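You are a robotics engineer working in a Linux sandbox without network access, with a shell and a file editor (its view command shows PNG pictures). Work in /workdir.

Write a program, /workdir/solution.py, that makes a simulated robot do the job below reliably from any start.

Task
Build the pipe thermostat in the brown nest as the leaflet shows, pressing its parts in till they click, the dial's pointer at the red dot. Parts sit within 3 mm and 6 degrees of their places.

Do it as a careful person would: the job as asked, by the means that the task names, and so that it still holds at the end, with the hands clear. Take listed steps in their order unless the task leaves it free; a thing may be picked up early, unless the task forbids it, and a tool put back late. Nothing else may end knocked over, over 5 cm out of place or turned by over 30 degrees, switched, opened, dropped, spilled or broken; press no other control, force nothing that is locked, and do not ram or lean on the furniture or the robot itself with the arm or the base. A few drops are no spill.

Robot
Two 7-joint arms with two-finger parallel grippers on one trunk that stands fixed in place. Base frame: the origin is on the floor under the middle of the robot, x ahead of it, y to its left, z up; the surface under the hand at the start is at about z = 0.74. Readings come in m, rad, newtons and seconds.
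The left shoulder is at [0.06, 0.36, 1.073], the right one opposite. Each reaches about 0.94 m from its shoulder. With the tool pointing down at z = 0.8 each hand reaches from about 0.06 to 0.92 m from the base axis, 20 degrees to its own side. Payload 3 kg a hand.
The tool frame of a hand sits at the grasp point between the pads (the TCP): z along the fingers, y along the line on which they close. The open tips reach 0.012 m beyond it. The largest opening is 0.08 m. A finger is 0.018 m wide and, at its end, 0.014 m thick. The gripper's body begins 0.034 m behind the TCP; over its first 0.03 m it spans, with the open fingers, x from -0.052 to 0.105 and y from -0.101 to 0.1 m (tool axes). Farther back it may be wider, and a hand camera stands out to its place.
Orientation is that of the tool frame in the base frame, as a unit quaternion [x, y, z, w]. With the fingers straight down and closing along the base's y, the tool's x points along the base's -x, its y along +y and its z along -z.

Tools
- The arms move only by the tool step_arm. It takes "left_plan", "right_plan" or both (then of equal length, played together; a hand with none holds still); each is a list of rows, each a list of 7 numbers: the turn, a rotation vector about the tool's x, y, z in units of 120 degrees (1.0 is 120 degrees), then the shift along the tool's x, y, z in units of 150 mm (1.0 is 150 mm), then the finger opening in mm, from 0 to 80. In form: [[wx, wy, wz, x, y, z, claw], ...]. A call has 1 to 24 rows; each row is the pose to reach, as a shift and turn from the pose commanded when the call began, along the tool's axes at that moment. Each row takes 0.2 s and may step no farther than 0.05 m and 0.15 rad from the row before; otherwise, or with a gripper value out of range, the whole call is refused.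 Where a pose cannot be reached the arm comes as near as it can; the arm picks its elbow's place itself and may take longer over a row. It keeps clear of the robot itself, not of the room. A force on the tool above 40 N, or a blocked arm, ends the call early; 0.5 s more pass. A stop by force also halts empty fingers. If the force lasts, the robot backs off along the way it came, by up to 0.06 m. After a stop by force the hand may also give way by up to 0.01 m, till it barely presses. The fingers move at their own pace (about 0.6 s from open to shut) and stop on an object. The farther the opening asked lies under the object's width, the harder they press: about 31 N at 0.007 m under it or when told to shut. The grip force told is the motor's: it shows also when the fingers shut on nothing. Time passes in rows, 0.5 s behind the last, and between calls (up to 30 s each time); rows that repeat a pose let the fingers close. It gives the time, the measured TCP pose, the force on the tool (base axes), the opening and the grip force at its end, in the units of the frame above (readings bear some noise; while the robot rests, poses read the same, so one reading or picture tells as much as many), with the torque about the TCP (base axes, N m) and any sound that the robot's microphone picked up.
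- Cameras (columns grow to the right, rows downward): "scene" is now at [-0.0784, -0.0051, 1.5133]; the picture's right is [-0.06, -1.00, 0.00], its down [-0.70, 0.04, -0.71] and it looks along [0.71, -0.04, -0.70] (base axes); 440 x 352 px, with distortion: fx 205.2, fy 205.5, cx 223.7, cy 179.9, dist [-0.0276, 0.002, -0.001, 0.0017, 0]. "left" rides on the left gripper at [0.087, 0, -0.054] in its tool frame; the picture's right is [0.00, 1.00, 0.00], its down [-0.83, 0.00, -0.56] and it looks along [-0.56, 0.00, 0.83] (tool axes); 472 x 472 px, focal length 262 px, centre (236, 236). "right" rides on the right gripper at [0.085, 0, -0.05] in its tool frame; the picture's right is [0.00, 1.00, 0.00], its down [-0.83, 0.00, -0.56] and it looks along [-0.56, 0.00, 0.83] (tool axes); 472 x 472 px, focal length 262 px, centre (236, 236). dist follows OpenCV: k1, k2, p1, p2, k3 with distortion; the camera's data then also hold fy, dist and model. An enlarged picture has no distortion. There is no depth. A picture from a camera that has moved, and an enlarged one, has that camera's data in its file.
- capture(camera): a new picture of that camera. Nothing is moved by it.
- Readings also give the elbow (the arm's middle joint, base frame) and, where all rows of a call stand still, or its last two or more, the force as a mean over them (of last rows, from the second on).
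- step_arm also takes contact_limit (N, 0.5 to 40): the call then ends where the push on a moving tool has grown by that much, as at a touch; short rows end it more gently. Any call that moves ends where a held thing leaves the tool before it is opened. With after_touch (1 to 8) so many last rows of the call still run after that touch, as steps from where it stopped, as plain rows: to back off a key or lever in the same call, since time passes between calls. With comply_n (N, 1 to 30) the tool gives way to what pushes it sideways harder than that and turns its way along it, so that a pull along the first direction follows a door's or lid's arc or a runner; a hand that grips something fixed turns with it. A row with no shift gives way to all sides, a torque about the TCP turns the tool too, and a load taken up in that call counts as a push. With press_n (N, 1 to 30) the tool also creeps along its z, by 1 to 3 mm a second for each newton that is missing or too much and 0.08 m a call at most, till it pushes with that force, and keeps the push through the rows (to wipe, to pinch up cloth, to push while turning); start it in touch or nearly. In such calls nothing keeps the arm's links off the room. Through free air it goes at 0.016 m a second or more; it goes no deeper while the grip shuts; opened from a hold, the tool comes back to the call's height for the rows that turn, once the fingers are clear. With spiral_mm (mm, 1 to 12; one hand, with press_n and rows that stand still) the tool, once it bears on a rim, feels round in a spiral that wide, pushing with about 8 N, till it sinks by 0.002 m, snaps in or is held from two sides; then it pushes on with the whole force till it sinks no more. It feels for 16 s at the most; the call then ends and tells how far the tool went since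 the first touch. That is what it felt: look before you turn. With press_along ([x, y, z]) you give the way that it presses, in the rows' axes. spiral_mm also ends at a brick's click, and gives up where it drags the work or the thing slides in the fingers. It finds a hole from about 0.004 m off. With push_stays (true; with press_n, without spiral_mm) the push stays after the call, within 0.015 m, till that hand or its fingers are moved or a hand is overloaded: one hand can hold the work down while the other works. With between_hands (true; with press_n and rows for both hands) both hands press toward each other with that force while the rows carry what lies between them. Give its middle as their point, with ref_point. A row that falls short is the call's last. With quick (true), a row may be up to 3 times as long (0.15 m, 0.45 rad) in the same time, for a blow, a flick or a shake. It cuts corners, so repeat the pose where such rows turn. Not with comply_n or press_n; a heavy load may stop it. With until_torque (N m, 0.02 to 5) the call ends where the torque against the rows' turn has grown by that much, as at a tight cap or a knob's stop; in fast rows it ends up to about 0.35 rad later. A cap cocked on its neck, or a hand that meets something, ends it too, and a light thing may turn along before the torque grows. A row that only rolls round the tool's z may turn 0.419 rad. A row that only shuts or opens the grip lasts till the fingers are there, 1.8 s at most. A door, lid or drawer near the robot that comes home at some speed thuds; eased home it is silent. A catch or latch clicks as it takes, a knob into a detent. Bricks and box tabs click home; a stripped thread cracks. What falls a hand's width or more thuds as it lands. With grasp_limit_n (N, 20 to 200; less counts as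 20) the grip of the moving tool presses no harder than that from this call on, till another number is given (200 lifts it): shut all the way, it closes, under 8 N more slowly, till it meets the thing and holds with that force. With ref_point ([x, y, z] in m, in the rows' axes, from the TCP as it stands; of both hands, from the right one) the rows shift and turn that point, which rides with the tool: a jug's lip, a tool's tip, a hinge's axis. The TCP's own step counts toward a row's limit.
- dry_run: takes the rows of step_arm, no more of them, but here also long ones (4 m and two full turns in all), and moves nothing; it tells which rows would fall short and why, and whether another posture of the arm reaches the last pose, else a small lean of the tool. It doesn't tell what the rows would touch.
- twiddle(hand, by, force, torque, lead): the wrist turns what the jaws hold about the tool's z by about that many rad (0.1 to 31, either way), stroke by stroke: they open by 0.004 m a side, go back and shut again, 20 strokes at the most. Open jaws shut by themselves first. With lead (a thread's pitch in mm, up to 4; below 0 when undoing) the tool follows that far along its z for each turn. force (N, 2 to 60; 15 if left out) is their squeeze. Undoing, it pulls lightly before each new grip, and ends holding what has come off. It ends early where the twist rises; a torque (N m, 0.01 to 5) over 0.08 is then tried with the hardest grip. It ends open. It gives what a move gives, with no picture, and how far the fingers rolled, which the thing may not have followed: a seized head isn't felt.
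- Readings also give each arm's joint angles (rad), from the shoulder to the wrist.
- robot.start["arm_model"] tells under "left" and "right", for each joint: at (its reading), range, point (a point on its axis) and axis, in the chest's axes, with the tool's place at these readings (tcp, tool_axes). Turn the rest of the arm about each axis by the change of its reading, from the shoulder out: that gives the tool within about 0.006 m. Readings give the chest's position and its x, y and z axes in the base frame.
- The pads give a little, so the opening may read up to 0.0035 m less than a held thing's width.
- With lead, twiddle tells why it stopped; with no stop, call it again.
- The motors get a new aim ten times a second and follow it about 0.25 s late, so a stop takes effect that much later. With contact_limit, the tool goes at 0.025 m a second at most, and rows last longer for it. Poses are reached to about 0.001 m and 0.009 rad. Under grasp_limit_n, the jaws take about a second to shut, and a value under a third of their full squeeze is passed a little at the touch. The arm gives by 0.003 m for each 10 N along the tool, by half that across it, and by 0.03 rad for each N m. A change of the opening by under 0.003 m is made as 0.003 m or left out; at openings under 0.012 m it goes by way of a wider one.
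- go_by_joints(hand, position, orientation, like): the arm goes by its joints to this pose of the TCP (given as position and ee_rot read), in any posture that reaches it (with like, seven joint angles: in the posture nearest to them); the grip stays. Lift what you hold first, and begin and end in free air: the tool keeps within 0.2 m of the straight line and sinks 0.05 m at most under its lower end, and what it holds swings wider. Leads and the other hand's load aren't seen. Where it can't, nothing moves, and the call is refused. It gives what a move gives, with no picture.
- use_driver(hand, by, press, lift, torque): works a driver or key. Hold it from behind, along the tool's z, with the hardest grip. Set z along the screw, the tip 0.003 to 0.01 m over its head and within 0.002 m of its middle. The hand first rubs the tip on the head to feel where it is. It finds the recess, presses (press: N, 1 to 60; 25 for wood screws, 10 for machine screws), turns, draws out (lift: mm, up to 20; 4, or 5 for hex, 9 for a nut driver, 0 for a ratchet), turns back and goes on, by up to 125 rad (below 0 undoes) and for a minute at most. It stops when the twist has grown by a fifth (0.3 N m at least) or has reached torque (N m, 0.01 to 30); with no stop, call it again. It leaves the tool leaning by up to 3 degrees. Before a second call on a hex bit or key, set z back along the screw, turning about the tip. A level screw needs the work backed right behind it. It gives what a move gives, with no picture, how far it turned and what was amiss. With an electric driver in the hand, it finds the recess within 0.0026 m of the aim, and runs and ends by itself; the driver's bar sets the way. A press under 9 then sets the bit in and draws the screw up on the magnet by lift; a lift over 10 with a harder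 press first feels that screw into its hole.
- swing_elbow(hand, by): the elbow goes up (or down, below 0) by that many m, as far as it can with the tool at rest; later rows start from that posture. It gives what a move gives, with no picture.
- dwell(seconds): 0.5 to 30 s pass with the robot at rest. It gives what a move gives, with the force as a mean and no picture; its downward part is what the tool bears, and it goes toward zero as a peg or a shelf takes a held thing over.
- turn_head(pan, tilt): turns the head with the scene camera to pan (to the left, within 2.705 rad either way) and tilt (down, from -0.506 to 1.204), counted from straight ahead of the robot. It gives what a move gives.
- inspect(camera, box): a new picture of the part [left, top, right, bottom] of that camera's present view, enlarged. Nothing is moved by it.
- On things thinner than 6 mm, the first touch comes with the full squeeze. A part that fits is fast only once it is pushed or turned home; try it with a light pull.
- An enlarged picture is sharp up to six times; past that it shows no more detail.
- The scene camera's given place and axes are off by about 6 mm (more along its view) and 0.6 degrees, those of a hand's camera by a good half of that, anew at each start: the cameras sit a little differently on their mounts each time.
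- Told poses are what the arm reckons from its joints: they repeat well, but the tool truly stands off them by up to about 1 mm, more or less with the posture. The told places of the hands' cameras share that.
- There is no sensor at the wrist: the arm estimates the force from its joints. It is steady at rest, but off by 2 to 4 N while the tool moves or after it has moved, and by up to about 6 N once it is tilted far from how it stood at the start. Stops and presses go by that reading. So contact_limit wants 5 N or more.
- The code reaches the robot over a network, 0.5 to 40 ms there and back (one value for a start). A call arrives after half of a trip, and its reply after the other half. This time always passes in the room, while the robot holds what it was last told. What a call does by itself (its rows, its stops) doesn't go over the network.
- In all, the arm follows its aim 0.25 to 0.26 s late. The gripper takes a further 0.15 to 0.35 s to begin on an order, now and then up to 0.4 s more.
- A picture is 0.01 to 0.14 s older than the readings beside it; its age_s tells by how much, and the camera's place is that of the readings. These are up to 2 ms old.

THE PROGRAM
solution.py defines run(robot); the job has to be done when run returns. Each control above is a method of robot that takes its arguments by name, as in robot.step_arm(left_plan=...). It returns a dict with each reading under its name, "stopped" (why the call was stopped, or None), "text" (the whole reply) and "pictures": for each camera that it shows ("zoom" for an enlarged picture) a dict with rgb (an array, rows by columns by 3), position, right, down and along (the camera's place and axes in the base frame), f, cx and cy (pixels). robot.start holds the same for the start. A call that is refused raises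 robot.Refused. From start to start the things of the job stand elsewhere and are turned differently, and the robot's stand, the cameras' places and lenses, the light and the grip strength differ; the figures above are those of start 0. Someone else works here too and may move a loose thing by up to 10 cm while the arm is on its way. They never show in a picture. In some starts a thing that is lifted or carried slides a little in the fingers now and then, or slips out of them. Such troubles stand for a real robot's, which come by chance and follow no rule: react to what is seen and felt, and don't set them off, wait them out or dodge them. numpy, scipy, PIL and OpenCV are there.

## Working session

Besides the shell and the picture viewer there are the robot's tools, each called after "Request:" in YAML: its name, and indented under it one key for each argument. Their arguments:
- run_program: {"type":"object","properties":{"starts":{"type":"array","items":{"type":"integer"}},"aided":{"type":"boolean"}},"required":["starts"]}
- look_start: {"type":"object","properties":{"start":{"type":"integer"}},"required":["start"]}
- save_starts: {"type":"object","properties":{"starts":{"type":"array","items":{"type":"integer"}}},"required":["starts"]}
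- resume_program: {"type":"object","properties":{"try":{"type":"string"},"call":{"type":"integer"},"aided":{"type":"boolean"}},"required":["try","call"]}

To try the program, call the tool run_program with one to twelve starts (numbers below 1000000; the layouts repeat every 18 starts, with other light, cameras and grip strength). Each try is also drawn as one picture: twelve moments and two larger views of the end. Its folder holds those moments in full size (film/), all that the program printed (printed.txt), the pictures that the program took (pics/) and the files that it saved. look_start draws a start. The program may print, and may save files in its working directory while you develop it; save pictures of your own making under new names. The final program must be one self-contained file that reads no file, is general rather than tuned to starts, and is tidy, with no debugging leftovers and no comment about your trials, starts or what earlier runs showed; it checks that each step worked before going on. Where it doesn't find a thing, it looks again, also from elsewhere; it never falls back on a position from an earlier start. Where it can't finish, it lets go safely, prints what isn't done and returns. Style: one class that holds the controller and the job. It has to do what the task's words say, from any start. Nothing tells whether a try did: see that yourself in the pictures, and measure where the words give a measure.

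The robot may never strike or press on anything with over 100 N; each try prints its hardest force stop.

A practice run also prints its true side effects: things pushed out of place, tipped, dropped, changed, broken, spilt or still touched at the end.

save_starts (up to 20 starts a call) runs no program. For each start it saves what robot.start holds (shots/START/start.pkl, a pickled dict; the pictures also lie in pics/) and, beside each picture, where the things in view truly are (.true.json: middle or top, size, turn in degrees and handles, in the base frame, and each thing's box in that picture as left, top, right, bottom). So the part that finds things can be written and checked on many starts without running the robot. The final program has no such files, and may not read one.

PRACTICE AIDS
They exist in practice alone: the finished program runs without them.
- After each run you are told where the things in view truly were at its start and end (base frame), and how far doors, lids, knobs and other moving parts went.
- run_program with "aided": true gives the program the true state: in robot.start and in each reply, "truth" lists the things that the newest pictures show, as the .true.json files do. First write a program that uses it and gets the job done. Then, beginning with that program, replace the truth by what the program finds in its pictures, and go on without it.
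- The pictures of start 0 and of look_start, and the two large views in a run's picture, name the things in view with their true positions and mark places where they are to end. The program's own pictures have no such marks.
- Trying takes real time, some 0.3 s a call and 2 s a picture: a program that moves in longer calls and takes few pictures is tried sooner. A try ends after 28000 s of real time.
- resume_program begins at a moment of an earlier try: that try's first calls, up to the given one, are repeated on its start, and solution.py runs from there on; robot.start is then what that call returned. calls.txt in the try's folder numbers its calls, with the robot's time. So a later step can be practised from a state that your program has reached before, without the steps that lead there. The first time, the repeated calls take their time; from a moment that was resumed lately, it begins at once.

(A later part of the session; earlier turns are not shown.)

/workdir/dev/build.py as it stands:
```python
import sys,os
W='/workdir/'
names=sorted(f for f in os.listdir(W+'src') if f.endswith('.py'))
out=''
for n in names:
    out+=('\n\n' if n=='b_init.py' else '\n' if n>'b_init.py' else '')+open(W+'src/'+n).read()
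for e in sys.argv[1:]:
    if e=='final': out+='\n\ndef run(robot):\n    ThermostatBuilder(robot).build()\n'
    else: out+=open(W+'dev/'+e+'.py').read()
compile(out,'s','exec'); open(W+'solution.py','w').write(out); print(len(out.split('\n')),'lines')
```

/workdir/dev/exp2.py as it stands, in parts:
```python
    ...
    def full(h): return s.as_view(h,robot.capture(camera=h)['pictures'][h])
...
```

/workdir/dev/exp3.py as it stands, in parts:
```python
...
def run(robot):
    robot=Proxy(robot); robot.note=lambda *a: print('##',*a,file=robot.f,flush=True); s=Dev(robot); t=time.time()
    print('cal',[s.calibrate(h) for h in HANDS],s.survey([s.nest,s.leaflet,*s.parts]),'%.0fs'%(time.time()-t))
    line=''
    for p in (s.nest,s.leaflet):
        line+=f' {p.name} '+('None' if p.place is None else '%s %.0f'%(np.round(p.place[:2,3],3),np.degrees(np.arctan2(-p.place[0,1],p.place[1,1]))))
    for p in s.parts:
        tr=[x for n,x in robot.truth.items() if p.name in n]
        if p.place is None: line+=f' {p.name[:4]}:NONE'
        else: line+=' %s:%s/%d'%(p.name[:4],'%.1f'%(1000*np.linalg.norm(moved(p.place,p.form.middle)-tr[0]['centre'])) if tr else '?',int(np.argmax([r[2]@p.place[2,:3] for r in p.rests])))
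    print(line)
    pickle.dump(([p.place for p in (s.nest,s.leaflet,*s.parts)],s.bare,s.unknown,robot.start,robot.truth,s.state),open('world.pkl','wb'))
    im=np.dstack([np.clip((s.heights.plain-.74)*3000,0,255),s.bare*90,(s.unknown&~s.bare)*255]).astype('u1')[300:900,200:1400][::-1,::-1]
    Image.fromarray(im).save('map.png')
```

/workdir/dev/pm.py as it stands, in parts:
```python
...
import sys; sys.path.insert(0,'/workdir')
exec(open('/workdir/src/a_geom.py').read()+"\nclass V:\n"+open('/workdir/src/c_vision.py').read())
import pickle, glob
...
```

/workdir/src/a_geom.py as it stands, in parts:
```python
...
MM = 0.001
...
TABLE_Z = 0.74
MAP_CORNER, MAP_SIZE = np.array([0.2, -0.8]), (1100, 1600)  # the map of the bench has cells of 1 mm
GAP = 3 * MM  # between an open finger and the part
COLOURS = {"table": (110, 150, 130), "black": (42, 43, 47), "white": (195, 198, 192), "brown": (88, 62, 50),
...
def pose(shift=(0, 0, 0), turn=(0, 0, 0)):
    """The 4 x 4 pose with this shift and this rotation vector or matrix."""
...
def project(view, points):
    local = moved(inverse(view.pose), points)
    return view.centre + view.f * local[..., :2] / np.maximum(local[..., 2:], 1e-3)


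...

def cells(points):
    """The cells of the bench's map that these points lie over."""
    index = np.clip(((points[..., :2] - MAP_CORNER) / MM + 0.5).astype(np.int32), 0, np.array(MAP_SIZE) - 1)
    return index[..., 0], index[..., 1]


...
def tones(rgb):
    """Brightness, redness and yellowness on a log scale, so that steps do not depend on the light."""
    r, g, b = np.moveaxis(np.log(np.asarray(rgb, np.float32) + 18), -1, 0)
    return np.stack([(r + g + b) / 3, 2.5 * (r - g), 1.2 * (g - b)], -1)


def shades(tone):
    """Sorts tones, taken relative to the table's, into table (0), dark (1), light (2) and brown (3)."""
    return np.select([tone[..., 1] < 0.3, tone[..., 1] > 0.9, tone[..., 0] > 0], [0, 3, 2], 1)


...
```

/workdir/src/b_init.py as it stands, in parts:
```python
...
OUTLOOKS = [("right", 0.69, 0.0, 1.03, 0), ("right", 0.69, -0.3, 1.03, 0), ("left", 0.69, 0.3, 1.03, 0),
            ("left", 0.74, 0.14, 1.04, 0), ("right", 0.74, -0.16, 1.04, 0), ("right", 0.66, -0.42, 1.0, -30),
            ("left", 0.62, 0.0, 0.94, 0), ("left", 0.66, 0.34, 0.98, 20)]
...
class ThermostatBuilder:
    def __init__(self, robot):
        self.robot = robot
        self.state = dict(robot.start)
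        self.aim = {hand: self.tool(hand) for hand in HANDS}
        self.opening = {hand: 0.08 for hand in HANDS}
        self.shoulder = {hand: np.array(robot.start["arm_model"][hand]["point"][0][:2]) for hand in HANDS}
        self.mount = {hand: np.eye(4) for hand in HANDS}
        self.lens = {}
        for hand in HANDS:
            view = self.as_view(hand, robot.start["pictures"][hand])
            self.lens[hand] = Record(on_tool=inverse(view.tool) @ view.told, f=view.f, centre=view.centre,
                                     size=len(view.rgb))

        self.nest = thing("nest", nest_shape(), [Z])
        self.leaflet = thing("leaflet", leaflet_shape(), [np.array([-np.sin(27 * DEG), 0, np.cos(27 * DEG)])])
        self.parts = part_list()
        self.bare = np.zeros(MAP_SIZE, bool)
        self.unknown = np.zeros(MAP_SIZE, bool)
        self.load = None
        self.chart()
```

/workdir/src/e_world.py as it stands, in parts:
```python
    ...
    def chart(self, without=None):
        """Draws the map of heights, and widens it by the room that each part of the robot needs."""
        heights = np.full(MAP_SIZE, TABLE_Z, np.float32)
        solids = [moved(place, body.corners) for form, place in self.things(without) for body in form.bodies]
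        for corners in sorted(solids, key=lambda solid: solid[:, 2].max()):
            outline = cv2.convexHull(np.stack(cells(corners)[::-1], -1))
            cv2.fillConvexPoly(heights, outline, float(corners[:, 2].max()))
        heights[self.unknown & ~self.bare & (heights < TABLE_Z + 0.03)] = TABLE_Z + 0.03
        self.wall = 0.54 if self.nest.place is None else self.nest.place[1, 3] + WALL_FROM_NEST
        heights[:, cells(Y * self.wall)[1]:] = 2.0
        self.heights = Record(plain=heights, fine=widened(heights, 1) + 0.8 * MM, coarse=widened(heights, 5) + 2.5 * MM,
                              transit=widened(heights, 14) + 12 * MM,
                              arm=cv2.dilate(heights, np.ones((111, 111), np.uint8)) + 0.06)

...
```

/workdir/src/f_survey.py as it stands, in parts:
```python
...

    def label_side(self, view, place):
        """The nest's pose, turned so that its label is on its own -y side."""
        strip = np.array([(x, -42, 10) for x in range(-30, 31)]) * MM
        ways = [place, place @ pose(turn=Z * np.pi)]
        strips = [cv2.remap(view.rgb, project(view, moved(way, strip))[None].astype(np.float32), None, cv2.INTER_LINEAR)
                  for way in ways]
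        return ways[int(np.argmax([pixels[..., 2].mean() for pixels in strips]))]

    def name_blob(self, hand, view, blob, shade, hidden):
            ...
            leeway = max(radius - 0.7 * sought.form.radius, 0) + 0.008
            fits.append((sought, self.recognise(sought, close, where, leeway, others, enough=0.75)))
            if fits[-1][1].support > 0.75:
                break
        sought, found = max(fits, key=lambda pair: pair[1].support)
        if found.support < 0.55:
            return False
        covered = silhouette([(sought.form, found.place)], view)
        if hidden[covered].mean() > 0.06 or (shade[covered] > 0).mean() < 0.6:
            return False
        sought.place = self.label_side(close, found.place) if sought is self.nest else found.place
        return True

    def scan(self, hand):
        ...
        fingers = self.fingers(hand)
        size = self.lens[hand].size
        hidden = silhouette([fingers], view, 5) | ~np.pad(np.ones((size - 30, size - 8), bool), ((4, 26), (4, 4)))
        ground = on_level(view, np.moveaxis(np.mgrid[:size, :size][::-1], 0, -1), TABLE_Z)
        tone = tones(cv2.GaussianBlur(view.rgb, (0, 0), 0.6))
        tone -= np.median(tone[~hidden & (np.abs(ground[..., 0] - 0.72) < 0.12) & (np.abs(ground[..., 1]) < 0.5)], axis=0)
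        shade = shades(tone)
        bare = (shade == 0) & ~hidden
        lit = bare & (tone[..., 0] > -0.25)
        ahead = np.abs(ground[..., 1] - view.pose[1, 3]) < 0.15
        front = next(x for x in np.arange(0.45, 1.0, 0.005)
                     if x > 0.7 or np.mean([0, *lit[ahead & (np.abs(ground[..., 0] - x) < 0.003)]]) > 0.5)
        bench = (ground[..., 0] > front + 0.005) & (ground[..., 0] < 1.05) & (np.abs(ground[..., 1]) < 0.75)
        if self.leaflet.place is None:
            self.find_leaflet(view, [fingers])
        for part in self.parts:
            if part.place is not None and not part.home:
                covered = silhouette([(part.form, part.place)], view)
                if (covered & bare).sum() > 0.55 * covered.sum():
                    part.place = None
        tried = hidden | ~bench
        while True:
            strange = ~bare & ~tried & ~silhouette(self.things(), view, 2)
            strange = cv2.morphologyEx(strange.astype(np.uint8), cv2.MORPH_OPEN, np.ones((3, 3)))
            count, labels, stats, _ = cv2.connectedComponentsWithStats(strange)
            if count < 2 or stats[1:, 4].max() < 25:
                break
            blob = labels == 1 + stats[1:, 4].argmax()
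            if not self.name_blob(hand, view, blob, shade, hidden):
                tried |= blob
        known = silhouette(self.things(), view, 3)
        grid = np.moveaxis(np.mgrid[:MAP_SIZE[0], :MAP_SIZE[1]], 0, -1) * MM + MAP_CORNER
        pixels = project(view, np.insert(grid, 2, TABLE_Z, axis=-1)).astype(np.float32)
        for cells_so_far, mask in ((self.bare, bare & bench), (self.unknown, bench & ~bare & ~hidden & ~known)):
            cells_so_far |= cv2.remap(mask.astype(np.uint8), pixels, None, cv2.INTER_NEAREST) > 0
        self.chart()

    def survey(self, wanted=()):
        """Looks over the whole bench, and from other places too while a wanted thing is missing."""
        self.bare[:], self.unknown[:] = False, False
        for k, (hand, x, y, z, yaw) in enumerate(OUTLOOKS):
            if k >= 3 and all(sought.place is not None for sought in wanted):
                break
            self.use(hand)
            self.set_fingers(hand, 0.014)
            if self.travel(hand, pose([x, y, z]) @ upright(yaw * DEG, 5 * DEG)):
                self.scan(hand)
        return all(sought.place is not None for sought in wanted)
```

View /workdir/view/m.png

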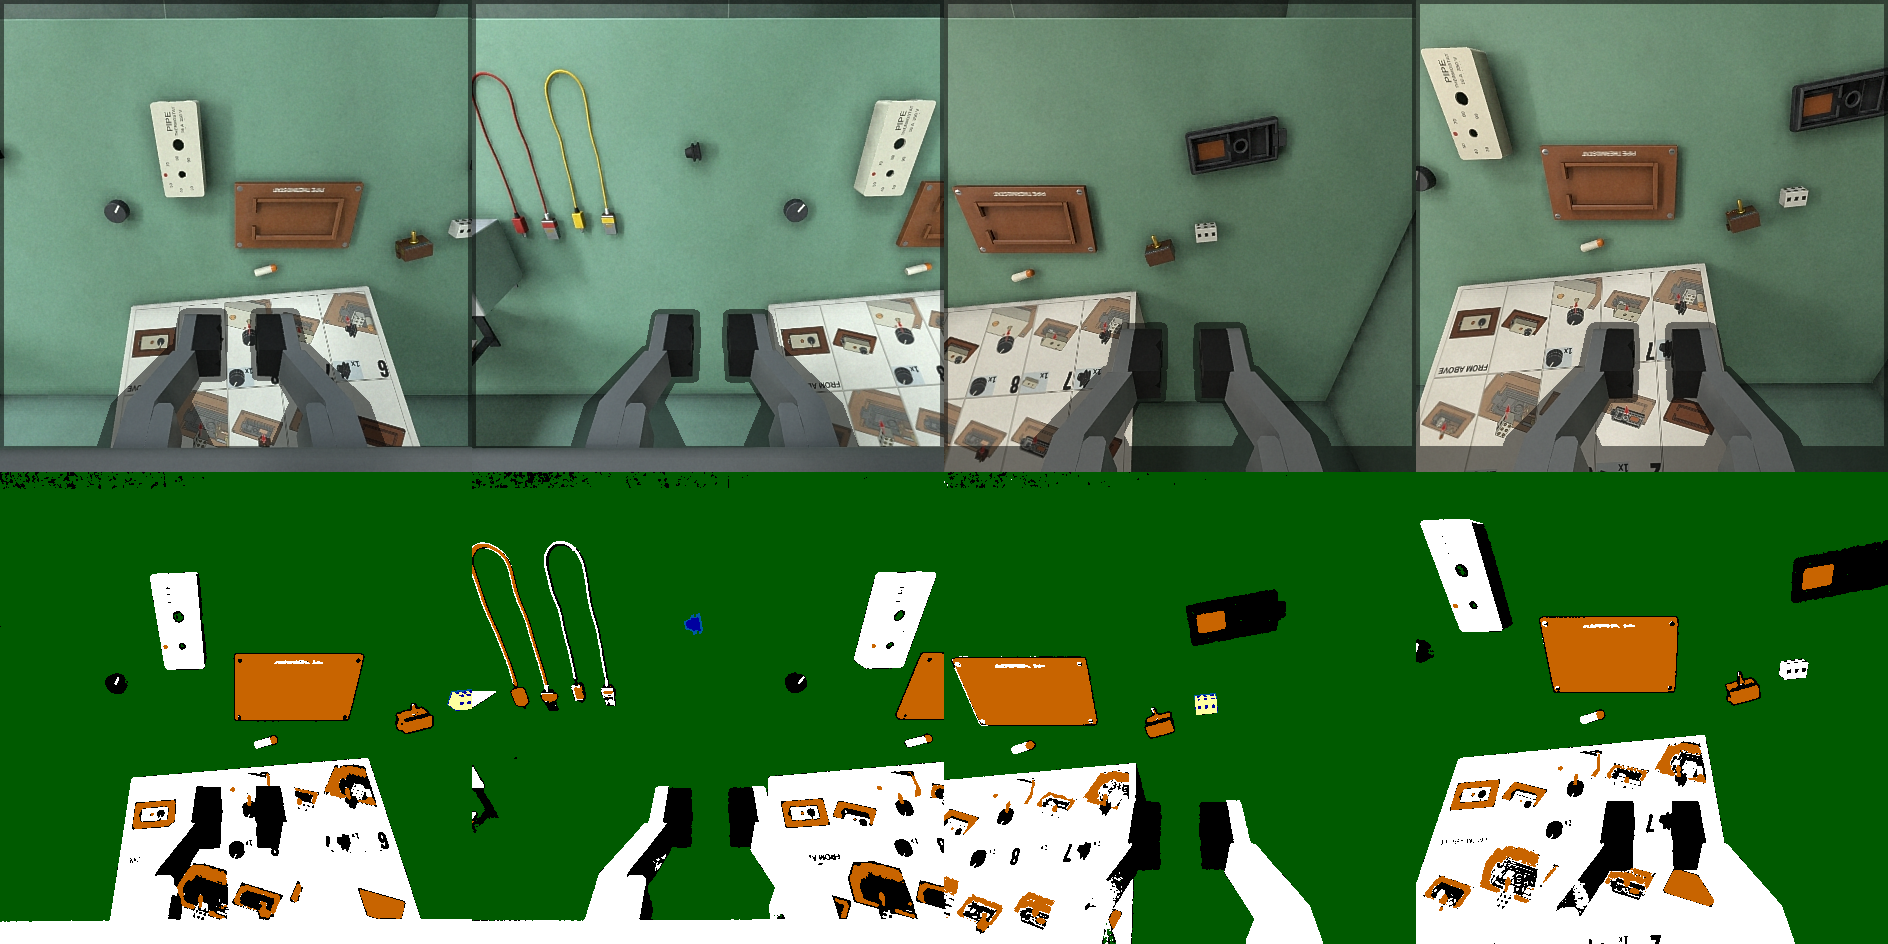

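```bash
cd /workdir && python - <<'E'
import re
def sub(f,a,b):
    t=open(f).read(); assert t.count(a)==1,(f,a,t.count(a)); open(f,'w').write(t.replace(a,b))
sub('src/a_geom.py','tone[..., 1] < 0.3,','tone[..., 1] < 0.25,')
sub('src/f_survey.py','(shade[covered] > 0).mean() < 0.6','(shade[covered] > 0).mean() < 0.45')
sub('src/f_survey.py','> 0.55 * covered.sum()','> 0.7 * covered.sum()')
sub('src/f_survey.py','''        lit = bare & (tone[..., 0] > -0.25)
        ahead = np.abs(ground[..., 1] - view.pose[1, 3]) < 0.15
        front = next(x for x in np.arange(0.45, 1.0, 0.005)
                     if x > 0.7 or np.mean([0, *lit[ahead & (np.abs(ground[..., 0] - x) < 0.003)]]) > 0.5)
        bench = (ground[..., 0] > front + 0.005) & (ground[..., 0] < 1.05) & (np.abs(ground[..., 1]) < 0.75)
''','''        if self.front is None:
            self.front = self.front_edge(view)
        bench = (ground[..., 0] > self.front + 0.005) & (ground[..., 0] < 1.05) & (np.abs(ground[..., 1]) < 0.75)
''')
sub('src/f_survey.py','''    def label_side(''','''    def front_edge(self, view):
        """How far ahead the bench begins: where the dark floor gives way to it."""
        xs = np.arange(0.48, 0.64, 0.002)
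        grid = np.stack(np.meshgrid(xs, view.pose[1, 3] + np.linspace(-0.12, 0.12, 49), TABLE_Z), -1)[:, :, 0]
        rgb = cv2.remap(view.rgb, project(view, grid).astype(np.float32), None, cv2.INTER_LINEAR,
                        borderMode=cv2.BORDER_REPLICATE)
        light = np.median(tones(rgb)[..., 0], axis=0)
        return xs[np.argmax(light[2:] - light[:-2]) + 1]

    def label_side(''')
sub('src/f_survey.py','''        grid = np.moveaxis(np.mgrid[:MAP_SIZE[0], :MAP_SIZE[1]], 0, -1) * MM + MAP_CORNER
        pixels = project(view, np.insert(grid, 2, TABLE_Z, axis=-1)).astype(np.float32)
        for cells_so_far, mask in ((self.bare, bare & bench), (self.unknown, bench & ~bare & ~hidden & ~known)):
            cells_so_far |= cv2.remap(mask.astype(np.uint8), pixels, None, cv2.INTER_NEAREST) > 0
        self.chart()
''','''        odd = cv2.morphologyEx((~bare & ~known).astype(np.uint8), cv2.MORPH_OPEN, np.ones((2, 2))) > 0
        verdict = np.select([hidden | ~bench, known, odd], [UNSEEN, BEHIND, CLUTTER], BARE).astype(np.uint8)
        pixels = project(view, np.insert(map_grid(), 2, TABLE_Z, axis=-1)).astype(np.float32)
        verdict = cv2.remap(verdict, pixels, None, cv2.INTER_NEAREST)
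        fresh = (verdict != UNSEEN) & ((verdict != BEHIND) | (self.ground != BARE))
        self.ground[fresh] = verdict[fresh]
        self.chart()
''')
sub('src/f_survey.py','''    def survey(self, wanted=()):
        """Looks over the whole bench, and from other places too while a wanted thing is missing."""
        self.bare[:], self.unknown[:] = False, False
        for k, (hand, x, y, z, yaw) in enumerate(OUTLOOKS):
            if k >= 3 and all(sought.place is not None for sought in wanted):
                break
''','''    def survey(self, wanted, near=None):
        """Looks over the whole bench, or near a point; from other places too while a wanted thing is missing."""
        outlooks = OUTLOOKS if near is None else sorted(OUTLOOKS, key=lambda outlook: (
            outlook not in OUTLOOKS[:3], abs(outlook[2] - near[1])))
        for k, (hand, x, y, z, yaw) in enumerate(outlooks):
            if k >= (3 if near is None else 1) and all(sought.place is not None for sought in wanted):
                break
''')
sub('src/a_geom.py','GAP = 3 * MM','UNSEEN, BEHIND, CLUTTER, BARE = range(4)  # what the pictures tell of a cell\nGAP = 3 * MM')
sub('src/a_geom.py','def cells(points):','''def map_grid():
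    return np.moveaxis(np.mgrid[:MAP_SIZE[0], :MAP_SIZE[1]], 0, -1) * MM + MAP_CORNER


def cells(points):''')
sub('src/b_init.py','''        self.bare = np.zeros(MAP_SIZE, bool)
        self.unknown = np.zeros(MAP_SIZE, bool)
''','''        self.front = None
        self.ground = np.full(MAP_SIZE, UNSEEN, np.uint8)
''')
sub('src/e_world.py','heights[self.unknown & ~self.bare & (heights < TABLE_Z + 0.03)] = TABLE_Z + 0.03','heights[(self.ground == CLUTTER) & (heights < TABLE_Z + 0.03)] = TABLE_Z + 0.03')
sub('dev/exp3.py','s.bare,s.unknown,robot.start','s.ground,s.front,robot.start')
sub('dev/exp3.py','s.bare*90,(s.unknown&~s.bare)*255','(s.ground==BARE)*90,(s.ground==CLUTTER)*255')
sub('dev/exp3.py',"line=''","line='front %.3f'%s.front")
E
python dev/build.py proxy exp3
```

```text
968 lines
```

Request:
run_program:
  starts: [18,19,20,21,22,23,24,25,26]
  aided: true

```text
start 18: the program ran to its end; ended at 27 s after 25 calls; force stops 0; side effects: none; picture: runs/013_start18/film.png
truly, at the start (base frame, m): black base shell middle [0.733, 0.208, 0.748], turned -167.0 degrees; brown bimetal switch middle [0.844, 0.358, 0.754], turned -146.0 degrees; white terminal block middle [0.64, -0.034, 0.749], turned -127.0 degrees; orange pilot light middle [0.58, -0.018, 0.746], turned -158.0 degrees; black cable grommet middle [0.663, -0.148, 0.749], turned 65.0 degrees; cream cover middle [0.8, -0.394, 0.754], turned -23.0 degrees; black dial middle [0.737, -0.225, 0.747], turned 12.0 degrees
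truly, at the end (base frame, m): black base shell middle [0.733, 0.208, 0.748], turned -167.0 degrees; brown bimetal switch middle [0.844, 0.358, 0.754], turned -146.0 degrees; white terminal block middle [0.64, -0.034, 0.749], turned -127.0 degrees; orange pilot light middle [0.58, -0.018, 0.746], turned -158.0 degrees; black cable grommet middle [0.663, -0.148, 0.749], turned 65.0 degrees; cream cover middle [0.8, -0.394, 0.754], turned -23.0 degrees; black dial middle [0.737, -0.225, 0.747], turned 12.0 degrees; yellow test lead middle [0.669, -0.57, 0.742]
cal [np.True_, np.True_] True 39s
front 0.538 nest [ 0.769 -0.015] -90 leaflet [ 0.884 -0.003] -18 base:1.4/0 swit:2.2/0 term:0.6/0 pilo:1.4/0 grom:0.6/0 cove:0.9/0 dial:0.8/0

start 19: the program ran to its end; ended at 35 s after 30 calls; force stops 0; side effects: none; picture: runs/013_start19/film.png
truly, at the start (base frame, m): black base shell middle [0.667, 0.37, 0.748], turned 100.0 degrees; brown bimetal switch middle [0.81, 0.266, 0.754], turned -72.0 degrees; white terminal block middle [0.787, 0.338, 0.749], turned 10.0 degrees; orange pilot light middle [0.867, 0.047, 0.746], turned -70.0 degrees; black cable grommet middle [0.677, -0.321, 0.749], turned -80.0 degrees; cream cover middle [0.674, -0.07, 0.754], turned -179.0 degrees; black dial middle [0.76, -0.174, 0.747], turned 57.0 degrees; yellow sample thermostat middle [0.782, -0.448, 0.745], turned -90.0 degrees; yellow test lead middle [0.669, -0.47, 0.742]; yellow test plug middle [0.78, -0.492, 0.745], turned -90.0 degrees
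truly, at the end (base frame, m): black base shell middle [0.667, 0.37, 0.748], turned 100.0 degrees; brown bimetal switch middle [0.81, 0.266, 0.754], turned -72.0 degrees; white terminal block middle [0.787, 0.338, 0.749], turned 10.0 degrees; orange pilot light middle [0.867, 0.047, 0.746], turned -70.0 degrees; black cable grommet middle [0.677, -0.321, 0.749], turned -80.0 degrees; cream cover middle [0.674, -0.07, 0.754], turned -179.0 degrees; black dial middle [0.76, -0.174, 0.747], turned 57.0 degrees; yellow test lead middle [0.669, -0.47, 0.742]; red test lead middle [0.673, -0.56, 0.742]
cal [np.True_, np.True_] True 60s
front 0.538 nest [0.769 0.085] -90 leaflet [0.926 0.017] 7 base:0.7/0 swit:1.4/0 term:1.6/0 pilo:2.2/0 grom:1.2/0 cove:1.1/0 dial:0.9/0

start 20: the program ran to its end; ended at 28 s after 24 calls; force stops 0; side effects: none; picture: runs/013_start20/film.png
truly, at the start (base frame, m): black base shell middle [0.777, 0.259, 0.748], turned -163.0 degrees; brown bimetal switch middle [0.879, 0.352, 0.754], turned 118.0 degrees; white terminal block middle [0.632, 0.16, 0.749], turned -31.0 degrees; orange pilot light middle [0.605, 0.068, 0.746], turned -95.0 degrees; black cable grommet middle [0.756, -0.064, 0.749], turned -82.0 degrees; cream cover middle [0.724, -0.167, 0.754], turned 143.0 degrees; black dial middle [0.862, -0.291, 0.747], turned -26.0 degrees; leaflet middle [1.018, 0.06, 0.873], turned -81.0 degrees; yellow test lead middle [0.669, -0.47, 0.742]
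truly, at the end (base frame, m): black base shell middle [0.777, 0.259, 0.748], turned -163.0 degrees; brown bimetal switch middle [0.879, 0.352, 0.754], turned 118.0 degrees; white terminal block middle [0.632, 0.16, 0.749], turned -31.0 degrees; orange pilot light middle [0.605, 0.068, 0.746], turned -95.0 degrees; black cable grommet middle [0.756, -0.064, 0.749], turned -82.0 degrees; cream cover middle [0.724, -0.167, 0.754], turned 143.0 degrees; yellow test lead middle [0.669, -0.47, 0.742]; red test lead middle [0.673, -0.56, 0.742]
cal [np.True_, np.True_] True 40s
front 0.538 nest [0.769 0.084] -90 leaflet [0.922 0.042] 10 base:1.0/0 swit:0.7/0 term:0.8/0 pilo:1.2/0 grom:0.9/0 cove:1.2/0 dial:1.7/0

start 21: the program ran to its end; ended at 29 s after 27 calls; force stops 0; side effects: none; picture: runs/013_start21/film.png
truly, at the start (base frame, m): black base shell middle [0.789, 0.346, 0.748], turned 42.0 degrees; brown bimetal switch middle [0.617, 0.105, 0.754], turned 163.0 degrees; white terminal block middle [0.726, 0.254, 0.749], turned -180.0 degrees; orange pilot light middle [0.766, -0.242, 0.746], turned -157.0 degrees; black cable grommet middle [0.827, -0.164, 0.749], turned 136.0 degrees; cream cover middle [0.689, -0.166, 0.754], turned 23.0 degrees; black dial middle [0.823, -0.324, 0.747], turned -38.0 degrees
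truly, at the end (base frame, m): black base shell middle [0.789, 0.346, 0.748], turned 42.0 degrees; brown bimetal switch middle [0.617, 0.105, 0.754], turned 163.0 degrees; white terminal block middle [0.726, 0.254, 0.749], turned -180.0 degrees; orange pilot light middle [0.766, -0.242, 0.746], turned -157.0 degrees; black cable grommet middle [0.827, -0.164, 0.749], turned 136.0 degrees; cream cover middle [0.689, -0.166, 0.754], turned 23.0 degrees; black dial middle [0.823, -0.324, 0.747], turned -38.0 degrees; yellow test lead middle [0.669, -0.57, 0.742]
cal [np.True_, np.True_] True 46s
front 0.540 nest [ 0.771 -0.016] -90 leaflet [0.947 0.016] -1 base:1.7/0 swit:1.8/0 term:1.6/0 pilo:1.5/0 grom:2.3/0 cove:1.1/0 dial:2.7/0

start 22: the program ran to its end; ended at 31 s after 26 calls; force stops 0; side effects: none; picture: runs/013_start22/film.png
truly, at the start (base frame, m): black base shell middle [0.671, 0.143, 0.748], turned -21.0 degrees; brown bimetal switch middle [0.848, 0.094, 0.754], turned -89.0 degrees; white terminal block middle [0.783, 0.132, 0.749], turned -107.0 degrees; orange pilot light middle [0.814, -0.235, 0.746], turned -39.0 degrees; black cable grommet middle [0.754, -0.367, 0.749], turned 122.0 degrees; cream cover middle [0.632, -0.092, 0.754], turned -12.0 degrees; black dial middle [0.74, -0.298, 0.747], turned -98.0 degrees; leaflet middle [1.018, -0.035, 0.873], turned -88.0 degrees; yellow test lead middle [0.669, -0.57, 0.742]
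truly, at the end (base frame, m): black base shell middle [0.671, 0.143, 0.748], turned -21.0 degrees; brown bimetal switch middle [0.848, 0.094, 0.754], turned -89.0 degrees; white terminal block middle [0.783, 0.132, 0.749], turned -107.0 degrees; black cable grommet middle [0.754, -0.367, 0.749], turned 122.0 degrees; cream cover middle [0.632, -0.092, 0.754], turned -12.0 degrees; black dial middle [0.74, -0.298, 0.747], turned -98.0 degrees; yellow test lead middle [0.669, -0.57, 0.742]
cal [np.True_, np.True_] True 46s
front 0.540 nest [ 0.77  -0.015] -90 leaflet [ 0.923 -0.036] 1 base:1.4/0 swit:1.3/0 term:1.3/0 pilo:1.0/0 grom:1.2/0 cove:0.3/0 dial:0.7/0

start 23: the program ran to its end; ended at 28 s after 24 calls; force stops 0; side effects: none; picture: runs/013_start23/film.png
truly, at the start (base frame, m): black base shell middle [0.823, 0.324, 0.748], turned 38.0 degrees; brown bimetal switch middle [0.678, 0.078, 0.754], turned 178.0 degrees; white terminal block middle [0.83, 0.23, 0.749], turned -61.0 degrees; orange pilot light middle [0.829, -0.082, 0.746], turned 119.0 degrees; black cable grommet middle [0.79, -0.028, 0.749], turned 17.0 degrees; cream cover middle [0.716, -0.116, 0.754], turned -170.0 degrees; black dial middle [0.687, -0.22, 0.747], turned -127.0 degrees; yellow test lead middle [0.669, -0.47, 0.742]; yellow sample thermostat middle [0.782, -0.448, 0.745], turned -90.0 degrees
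truly, at the end (base frame, m): black base shell middle [0.823, 0.324, 0.748], turned 38.0 degrees; brown bimetal switch middle [0.678, 0.078, 0.754], turned 178.0 degrees; white terminal block middle [0.83, 0.23, 0.749], turned -61.0 degrees; orange pilot light middle [0.829, -0.082, 0.746], turned 119.0 degrees; black cable grommet middle [0.79, -0.028, 0.749], turned 17.0 degrees; cream cover middle [0.716, -0.116, 0.754], turned -170.0 degrees; black dial middle [0.687, -0.22, 0.747], turned -127.0 degrees; yellow test lead middle [0.669, -0.47, 0.742]; red test lead middle [0.673, -0.56, 0.742]; leaflet middle [1.024, 0.107, 0.873], turned -96.0 degrees
cal [np.True_, np.True_] True 44s
front 0.540 nest [0.771 0.085] -90 leaflet [0.931 0.115] -5 base:4.9/0 swit:2.2/0 term:4.7/0 pilo:1.5/0 grom:2.5/0 cove:1.9/0 dial:1.1/0

start 24: the program ran to its end; ended at 34 s after 29 calls; force stops 0; side effects: none; picture: runs/013_start24/film.png
truly, at the start (base frame, m): black base shell middle [0.626, 0.28, 0.748], turned 127.0 degrees; brown bimetal switch middle [0.803, 0.362, 0.754], turned 120.0 degrees; white terminal block middle [0.749, 0.24, 0.749], turned 89.0 degrees; orange pilot light middle [0.783, -0.245, 0.746], turned 79.0 degrees; black cable grommet middle [0.872, -0.013, 0.749], turned 43.0 degrees; cream cover middle [0.649, 0.105, 0.754], turned -111.0 degrees; black dial middle [0.715, -0.144, 0.747], turned -128.0 degrees; yellow test lead middle [0.669, -0.47, 0.742]
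truly, at the end (base frame, m): black base shell middle [0.626, 0.28, 0.748], turned 127.0 degrees; brown bimetal switch middle [0.803, 0.362, 0.754], turned 120.0 degrees; white terminal block middle [0.749, 0.24, 0.749], turned 89.0 degrees; black cable grommet middle [0.872, -0.013, 0.749], turned 43.0 degrees; cream cover middle [0.649, 0.105, 0.754], turned -111.0 degrees; black dial middle [0.715, -0.144, 0.747], turned -128.0 degrees; yellow test lead middle [0.669, -0.47, 0.742]; red test lead middle [0.673, -0.56, 0.742]
cal [np.True_, np.True_] True 50s
front 0.538 nest [0.77  0.084] -90 leaflet [0.935 0.057] -8 base:0.8/0 swit:0.7/0 term:1.8/0 pilo:1.7/0 grom:1.5/0 cove:0.4/0 dial:1.0/0

start 25: the program ran to its end; ended at 28 s after 25 calls; force stops 0; side effects: none; picture: runs/013_start25/film.png
truly, at the start (base frame, m): black base shell middle [0.814, 0.192, 0.748], turned 60.0 degrees; brown bimetal switch middle [0.848, 0.049, 0.754], turned 112.0 degrees; white terminal block middle [0.678, 0.189, 0.749], turned -123.0 degrees; orange pilot light middle [0.68, -0.075, 0.746], turned 122.0 degrees; black cable grommet middle [0.69, -0.007, 0.749], turned 151.0 degrees; cream cover middle [0.819, -0.381, 0.754], turned 155.0 degrees; black dial middle [0.69, -0.17, 0.747], turned -26.0 degrees; yellow test lead middle [0.669, -0.57, 0.742]; yellow sample thermostat middle [0.782, -0.548, 0.745], turned -90.0 degrees
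truly, at the end (base frame, m): black base shell middle [0.814, 0.192, 0.748], turned 60.0 degrees; brown bimetal switch middle [0.848, 0.049, 0.754], turned 112.0 degrees; white terminal block middle [0.678, 0.189, 0.749], turned -123.0 degrees; orange pilot light middle [0.68, -0.075, 0.746], turned 122.0 degrees; black cable grommet middle [0.69, -0.007, 0.749], turned 151.0 degrees; cream cover middle [0.819, -0.381, 0.754], turned 155.0 degrees; black dial middle [0.69, -0.17, 0.747], turned -26.0 degrees; yellow test lead middle [0.669, -0.57, 0.742]
cal [np.True_, np.True_] True 46s
front 0.538 nest [ 0.769 -0.015] -90 leaflet [0.936 0.033] -7 base:1.7/0 swit:1.1/0 term:1.8/0 pilo:1.9/0 grom:0.9/0 cove:1.6/0 dial:1.2/0

start 26: the program ran to its end; ended at 27 s after 27 calls; force stops 0; side effects: none; picture: runs/013_start26/film.png
truly, at the start (base frame, m): black base shell middle [0.752, 0.2, 0.748], turned -82.0 degrees; brown bimetal switch middle [0.754, 0.378, 0.754], turned 179.0 degrees; white terminal block middle [0.847, 0.119, 0.749], turned 157.0 degrees; orange pilot light middle [0.763, -0.248, 0.746], turned -115.0 degrees; black cable grommet middle [0.674, -0.054, 0.749], turned 118.0 degrees; cream cover middle [0.652, -0.202, 0.754], turned -59.0 degrees; black dial middle [0.783, -0.344, 0.747], turned 19.0 degrees
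truly, at the end (base frame, m): black base shell middle [0.752, 0.2, 0.748], turned -82.0 degrees; brown bimetal switch middle [0.754, 0.378, 0.754], turned 179.0 degrees; white terminal block middle [0.847, 0.119, 0.749], turned 157.0 degrees; black cable grommet middle [0.674, -0.054, 0.749], turned 118.0 degrees; cream cover middle [0.652, -0.202, 0.754], turned -59.0 degrees; black dial middle [0.783, -0.344, 0.747], turned 19.0 degrees; yellow test lead middle [0.669, -0.57, 0.742]
cal [np.True_, np.True_] True 42s
front 0.538 nest [ 0.77  -0.015] -90 leaflet [ 0.954 -0.007] 17 base:1.1/0 swit:0.6/0 term:1.2/0 pilo:0.7/0 grom:0.6/0 cove:0.3/0 dial:0.9/0
```

Request:
run_program:
  starts: [27,28,29,30,31,32,33,34,35]
  aided: true

```text
start 27: the program ran to its end; ended at 33 s after 27 calls; force stops 0; side effects: none; picture: runs/014_start27/film.png
truly, at the start (base frame, m): black base shell middle [0.648, 0.289, 0.748], turned 157.0 degrees; brown bimetal switch middle [0.868, 0.253, 0.754], turned -71.0 degrees; white terminal block middle [0.879, 0.128, 0.749], turned -21.0 degrees; orange pilot light middle [0.626, 0.178, 0.746], turned -111.0 degrees; black cable grommet middle [0.733, 0.012, 0.749], turned 145.0 degrees; cream cover middle [0.76, -0.053, 0.754], turned -169.0 degrees; black dial middle [0.658, -0.179, 0.747], turned 96.0 degrees; yellow test lead middle [0.669, -0.37, 0.742]; yellow sample thermostat middle [0.782, -0.348, 0.745], turned -90.0 degrees; yellow test plug middle [0.78, -0.392, 0.745], turned -90.0 degrees; red test lead middle [0.673, -0.46, 0.742]; red sample thermostat middle [0.79, -0.438, 0.745], turned -90.0 degrees; red test plug middle [0.788, -0.482, 0.745], turned -90.0 degrees
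truly, at the end (base frame, m): black base shell middle [0.648, 0.289, 0.748], turned 157.0 degrees; brown bimetal switch middle [0.868, 0.253, 0.754], turned -71.0 degrees; white terminal block middle [0.879, 0.128, 0.749], turned -21.0 degrees; orange pilot light middle [0.626, 0.178, 0.746], turned -111.0 degrees; black cable grommet middle [0.733, 0.012, 0.749], turned 145.0 degrees; cream cover middle [0.76, -0.053, 0.754], turned -169.0 degrees; black dial middle [0.658, -0.179, 0.747], turned 96.0 degrees; yellow test lead middle [0.669, -0.37, 0.742]; red test lead middle [0.673, -0.46, 0.742]; leaflet middle [1.035, 0.122, 0.873], turned -91.0 degrees
cal [np.True_, np.True_] True 55s
front 0.538 nest [0.769 0.185] -90 leaflet [0.939 0.123] -1 base:1.0/0 swit:1.4/0 term:1.5/0 pilo:1.4/0 grom:1.5/0 cove:1.5/0 dial:0.9/0

start 28: the program ran to its end; ended at 27 s after 24 calls; force stops 0; side effects: none; picture: runs/014_start28/film.png
truly, at the start (base frame, m): black base shell middle [0.674, 0.237, 0.748], turned 97.0 degrees; brown bimetal switch middle [0.804, 0.223, 0.754], turned 44.0 degrees; white terminal block middle [0.704, 0.394, 0.749], turned 152.0 degrees; orange pilot light middle [0.72, -0.128, 0.746], turned -100.0 degrees; black cable grommet middle [0.624, -0.161, 0.749], turned 104.0 degrees; cream cover middle [0.622, 0.067, 0.754], turned 158.0 degrees; black dial middle [0.68, -0.209, 0.747], turned -133.0 degrees; yellow test lead middle [0.669, -0.52, 0.742]
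truly, at the end (base frame, m): black base shell middle [0.674, 0.237, 0.748], turned 97.0 degrees; brown bimetal switch middle [0.804, 0.223, 0.754], turned 44.0 degrees; white terminal block middle [0.704, 0.394, 0.749], turned 152.0 degrees; orange pilot light middle [0.72, -0.128, 0.746], turned -100.0 degrees; black cable grommet middle [0.624, -0.161, 0.749], turned 104.0 degrees; cream cover middle [0.622, 0.067, 0.754], turned 158.0 degrees; black dial middle [0.68, -0.209, 0.747], turned -133.0 degrees; yellow test lead middle [0.669, -0.52, 0.742]
cal [np.True_, np.True_] True 44s
front 0.540 nest [0.77  0.034] -90 leaflet [ 0.936 -0.042] 9 base:1.3/0 swit:0.8/0 term:0.4/0 pilo:1.0/0 grom:1.5/0 cove:0.8/0 dial:1.2/0

start 29: the program ran to its end; ended at 32 s after 25 calls; force stops 0; side effects: none; picture: runs/014_start29/film.png
truly, at the start (base frame, m): black base shell middle [0.766, 0.184, 0.748], turned 37.0 degrees; brown bimetal switch middle [0.676, -0.141, 0.754], turned 175.0 degrees; white terminal block middle [0.662, 0.066, 0.749], turned -107.0 degrees; black cable grommet middle [0.829, -0.175, 0.749], turned -145.0 degrees; cream cover middle [0.782, -0.372, 0.754], turned -96.0 degrees; black dial middle [0.669, -0.216, 0.747], turned 140.0 degrees; red test lead middle [0.673, -0.66, 0.742]; yellow test lead middle [0.669, -0.57, 0.742]; red test plug middle [0.788, -0.682, 0.745], turned -90.0 degrees; red sample thermostat middle [0.79, -0.638, 0.745], turned -90.0 degrees; yellow test plug middle [0.78, -0.592, 0.745], turned -90.0 degrees
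truly, at the end (base frame, m): black base shell middle [0.766, 0.184, 0.748], turned 37.0 degrees; brown bimetal switch middle [0.676, -0.141, 0.754], turned 175.0 degrees; white terminal block middle [0.662, 0.066, 0.749], turned -107.0 degrees; black cable grommet middle [0.829, -0.175, 0.749], turned -145.0 degrees; cream cover middle [0.782, -0.372, 0.754], turned -96.0 degrees; black dial middle [0.669, -0.216, 0.747], turned 140.0 degrees; yellow test lead middle [0.669, -0.57, 0.742]
cal [np.True_, np.True_] True 55s
front 0.540 nest [ 0.771 -0.014] -90 leaflet [ 0.933 -0.05 ] 6 base:2.2/0 swit:1.8/0 term:1.6/0 pilo:2.2/0 grom:2.2/0 cove:1.8/0 dial:1.9/0

start 30: the program ran to its end; ended at 52 s after 41 calls; force stops 0; side effects: none; picture: runs/014_start30/film.png
truly, at the start (base frame, m): black base shell middle [0.703, 0.175, 0.748], turned 85.0 degrees; brown bimetal switch middle [0.819, 0.123, 0.754], turned 150.0 degrees; white terminal block middle [0.823, 0.205, 0.749], turned 9.0 degrees; orange pilot light middle [0.859, -0.213, 0.746], turned 157.0 degrees; black cable grommet middle [0.785, -0.281, 0.749], turned 122.0 degrees; cream cover middle [0.673, -0.338, 0.754], turned 169.0 degrees; black dial middle [0.841, -0.343, 0.747], turned 125.0 degrees; yellow test lead middle [0.669, -0.57, 0.742]; yellow sample thermostat middle [0.782, -0.548, 0.745], turned -90.0 degrees; yellow test plug middle [0.78, -0.592, 0.745], turned -90.0 degrees
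truly, at the end (base frame, m): black base shell middle [0.703, 0.175, 0.748], turned 85.0 degrees; brown bimetal switch middle [0.819, 0.123, 0.754], turned 150.0 degrees; white terminal block middle [0.823, 0.205, 0.749], turned 9.0 degrees; orange pilot light middle [0.859, -0.213, 0.746], turned 157.0 degrees; black cable grommet middle [0.785, -0.281, 0.749], turned 122.0 degrees; cream cover middle [0.673, -0.338, 0.754], turned 169.0 degrees; black dial middle [0.841, -0.343, 0.747], turned 125.0 degrees; leaflet middle [1.032, -0.059, 0.873], turned -90.0 degrees; yellow test lead middle [0.669, -0.57, 0.742]
cal [np.True_, np.True_] True 67s
front 0.538 nest [ 0.769 -0.014] -90 leaflet [ 0.937 -0.056] -1 base:1.6/0 swit:1.9/0 term:2.1/0 pilo:2.2/0 grom:1.1/0 cove:1.7/0 dial:1.3/0

start 31: the program ran to its end; ended at 33 s after 27 calls; force stops 0; side effects: none; picture: runs/014_start31/film.png
truly, at the start (base frame, m): black base shell middle [0.76, 0.213, 0.748], turned 139.0 degrees; brown bimetal switch middle [0.83, -0.148, 0.754], turned 172.0 degrees; white terminal block middle [0.786, 0.356, 0.749], turned 157.0 degrees; orange pilot light middle [0.889, -0.265, 0.746], turned 15.0 degrees; black cable grommet middle [0.668, -0.013, 0.749], turned -85.0 degrees; cream cover middle [0.753, -0.256, 0.754], turned 76.0 degrees; black dial middle [0.604, -0.234, 0.747], turned 95.0 degrees
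truly, at the end (base frame, m): black base shell middle [0.76, 0.213, 0.748], turned 139.0 degrees; brown bimetal switch middle [0.83, -0.148, 0.754], turned 172.0 degrees; white terminal block middle [0.786, 0.356, 0.749], turned 157.0 degrees; black cable grommet middle [0.668, -0.013, 0.749], turned -85.0 degrees; cream cover middle [0.753, -0.256, 0.754], turned 76.0 degrees; black dial middle [0.604, -0.234, 0.747], turned 95.0 degrees; yellow test lead middle [0.669, -0.57, 0.742]
cal [np.True_, np.True_] True 61s
front 0.538 nest [ 0.769 -0.016] -90 leaflet [0.958 0.027] -13 base:0.8/0 swit:1.5/0 term:2.4/0 pilo:1.8/0 grom:0.7/0 cove:1.3/0 dial:1.5/0

start 32: the program ran to its end; ended at 31 s after 27 calls; force stops 0; side effects: none; picture: runs/014_start32/film.png
truly, at the start (base frame, m): black base shell middle [0.615, 0.048, 0.748], turned 84.0 degrees; brown bimetal switch middle [0.748, 0.368, 0.754], turned -90.0 degrees; white terminal block middle [0.625, 0.162, 0.749], turned -12.0 degrees; orange pilot light middle [0.729, 0.182, 0.746], turned 112.0 degrees; black cable grommet middle [0.769, -0.128, 0.749], turned 5.0 degrees; cream cover middle [0.681, -0.146, 0.754], turned 24.0 degrees; black dial middle [0.711, -0.307, 0.747], turned -112.0 degrees; yellow test lead middle [0.669, -0.52, 0.742]
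truly, at the end (base frame, m): black base shell middle [0.615, 0.048, 0.748], turned 84.0 degrees; brown bimetal switch middle [0.748, 0.368, 0.754], turned -90.0 degrees; white terminal block middle [0.625, 0.162, 0.749], turned -12.0 degrees; orange pilot light middle [0.729, 0.182, 0.746], turned 112.0 degrees; black cable grommet middle [0.769, -0.128, 0.749], turned 5.0 degrees; cream cover middle [0.681, -0.146, 0.754], turned 24.0 degrees; black dial middle [0.711, -0.307, 0.747], turned -112.0 degrees; yellow test lead middle [0.669, -0.52, 0.742]
cal [np.True_, np.True_] True 53s
front 0.542 nest [0.772 0.04 ] -90 leaflet [ 0.976 -0.082] 18 base:5.1/0 swit:1.4/0 term:7.0/0 pilo:7.5/0 grom:5.1/0 cove:4.8/0 dial:4.4/0

start 33: the program ran to its end; ended at 33 s after 29 calls; force stops 0; side effects: none; picture: runs/014_start33/film.png
truly, at the start (base frame, m): black base shell middle [0.793, 0.368, 0.748], turned -164.0 degrees; brown bimetal switch middle [0.799, 0.239, 0.754], turned 83.0 degrees; white terminal block middle [0.709, 0.26, 0.749], turned 33.0 degrees; orange pilot light middle [0.864, -0.18, 0.746], turned -84.0 degrees; black cable grommet middle [0.761, -0.21, 0.749], turned -37.0 degrees; cream cover middle [0.663, -0.103, 0.754], turned 125.0 degrees; black dial middle [0.822, -0.122, 0.747], turned 45.0 degrees; yellow test lead middle [0.669, -0.47, 0.742]; yellow sample thermostat middle [0.782, -0.448, 0.745], turned -90.0 degrees
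truly, at the end (base frame, m): black base shell middle [0.793, 0.368, 0.748], turned -164.0 degrees; brown bimetal switch middle [0.799, 0.239, 0.754], turned 83.0 degrees; white terminal block middle [0.709, 0.26, 0.749], turned 33.0 degrees; orange pilot light middle [0.864, -0.18, 0.746], turned -84.0 degrees; black cable grommet middle [0.761, -0.21, 0.749], turned -37.0 degrees; cream cover middle [0.663, -0.103, 0.754], turned 125.0 degrees; black dial middle [0.822, -0.122, 0.747], turned 45.0 degrees; yellow test lead middle [0.669, -0.47, 0.742]; red test lead middle [0.673, -0.56, 0.742]; leaflet middle [1.008, 0.074, 0.873], turned -95.0 degrees
cal [np.False_, np.True_] True 54s
front 0.540 nest [0.771 0.088] -90 leaflet [0.913 0.085] -5 base:10.0/0 swit:5.2/0 term:5.7/0 pilo:3.2/0 grom:3.2/0 cove:3.6/0 dial:3.7/0

start 34: the program ran to its end; ended at 33 s after 28 calls; force stops 0; side effects: none; picture: runs/014_start34/film.png
truly, at the start (base frame, m): black base shell middle [0.848, 0.357, 0.748], turned -113.0 degrees; brown bimetal switch middle [0.67, 0.159, 0.754], turned 52.0 degrees; white terminal block middle [0.722, 0.34, 0.749], turned -99.0 degrees; orange pilot light middle [0.842, 0.241, 0.746], turned 58.0 degrees; black cable grommet middle [0.71, -0.02, 0.749], turned 40.0 degrees; cream cover middle [0.795, -0.177, 0.754], turned 7.0 degrees; black dial middle [0.838, -0.314, 0.747], turned -106.0 degrees; yellow test lead middle [0.719, -0.52, 0.742]; yellow sample thermostat middle [0.832, -0.498, 0.745], turned -90.0 degrees; yellow test plug middle [0.83, -0.542, 0.745], turned -90.0 degrees
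truly, at the end (base frame, m): black base shell middle [0.848, 0.357, 0.748], turned -113.0 degrees; brown bimetal switch middle [0.67, 0.159, 0.754], turned 52.0 degrees; white terminal block middle [0.722, 0.34, 0.749], turned -99.0 degrees; orange pilot light middle [0.842, 0.241, 0.746], turned 58.0 degrees; black cable grommet middle [0.71, -0.02, 0.749], turned 40.0 degrees; cream cover middle [0.795, -0.177, 0.754], turned 7.0 degrees; black dial middle [0.838, -0.314, 0.747], turned -106.0 degrees; yellow test lead middle [0.719, -0.52, 0.742]
cal [np.True_, np.True_] True 56s
front 0.590 nest [0.821 0.033] -90 leaflet [ 1.034 -0.042] 20 base:2.9/0 swit:1.1/0 term:290.4/2 pilo:2.1/0 grom:343.1/2 cove:2.0/0 dial:2.9/0

start 35: the program ran to its end; ended at 27 s after 25 calls; force stops 0; side effects: none; picture: runs/014_start35/film.png
truly, at the start (base frame, m): black base shell middle [0.805, 0.206, 0.748], turned -163.0 degrees; brown bimetal switch middle [0.616, 0.162, 0.754], turned -98.0 degrees; white terminal block middle [0.77, 0.339, 0.749], turned -35.0 degrees; orange pilot light middle [0.845, -0.095, 0.746], turned 11.0 degrees; black cable grommet middle [0.835, -0.14, 0.749], turned 175.0 degrees; cream cover middle [0.654, -0.212, 0.754], turned 163.0 degrees; black dial middle [0.82, -0.391, 0.747], turned -117.0 degrees
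truly, at the end (base frame, m): black base shell middle [0.805, 0.206, 0.748], turned -163.0 degrees; brown bimetal switch middle [0.616, 0.162, 0.754], turned -98.0 degrees; white terminal block middle [0.77, 0.339, 0.749], turned -35.0 degrees; orange pilot light middle [0.845, -0.095, 0.746], turned 11.0 degrees; black cable grommet middle [0.835, -0.14, 0.749], turned 175.0 degrees; cream cover middle [0.654, -0.212, 0.754], turned 163.0 degrees; black dial middle [0.82, -0.391, 0.747], turned -117.0 degrees; yellow test lead middle [0.669, -0.57, 0.742]
cal [np.True_, np.True_] True 39s
front 0.538 nest [ 0.769 -0.014] -90 leaflet [ 0.951 -0.02 ] 15 base:2.7/0 swit:2.4/0 term:1.2/0 pilo:2.1/0 grom:1.5/0 cove:0.6/0 dial:1.7/0
```

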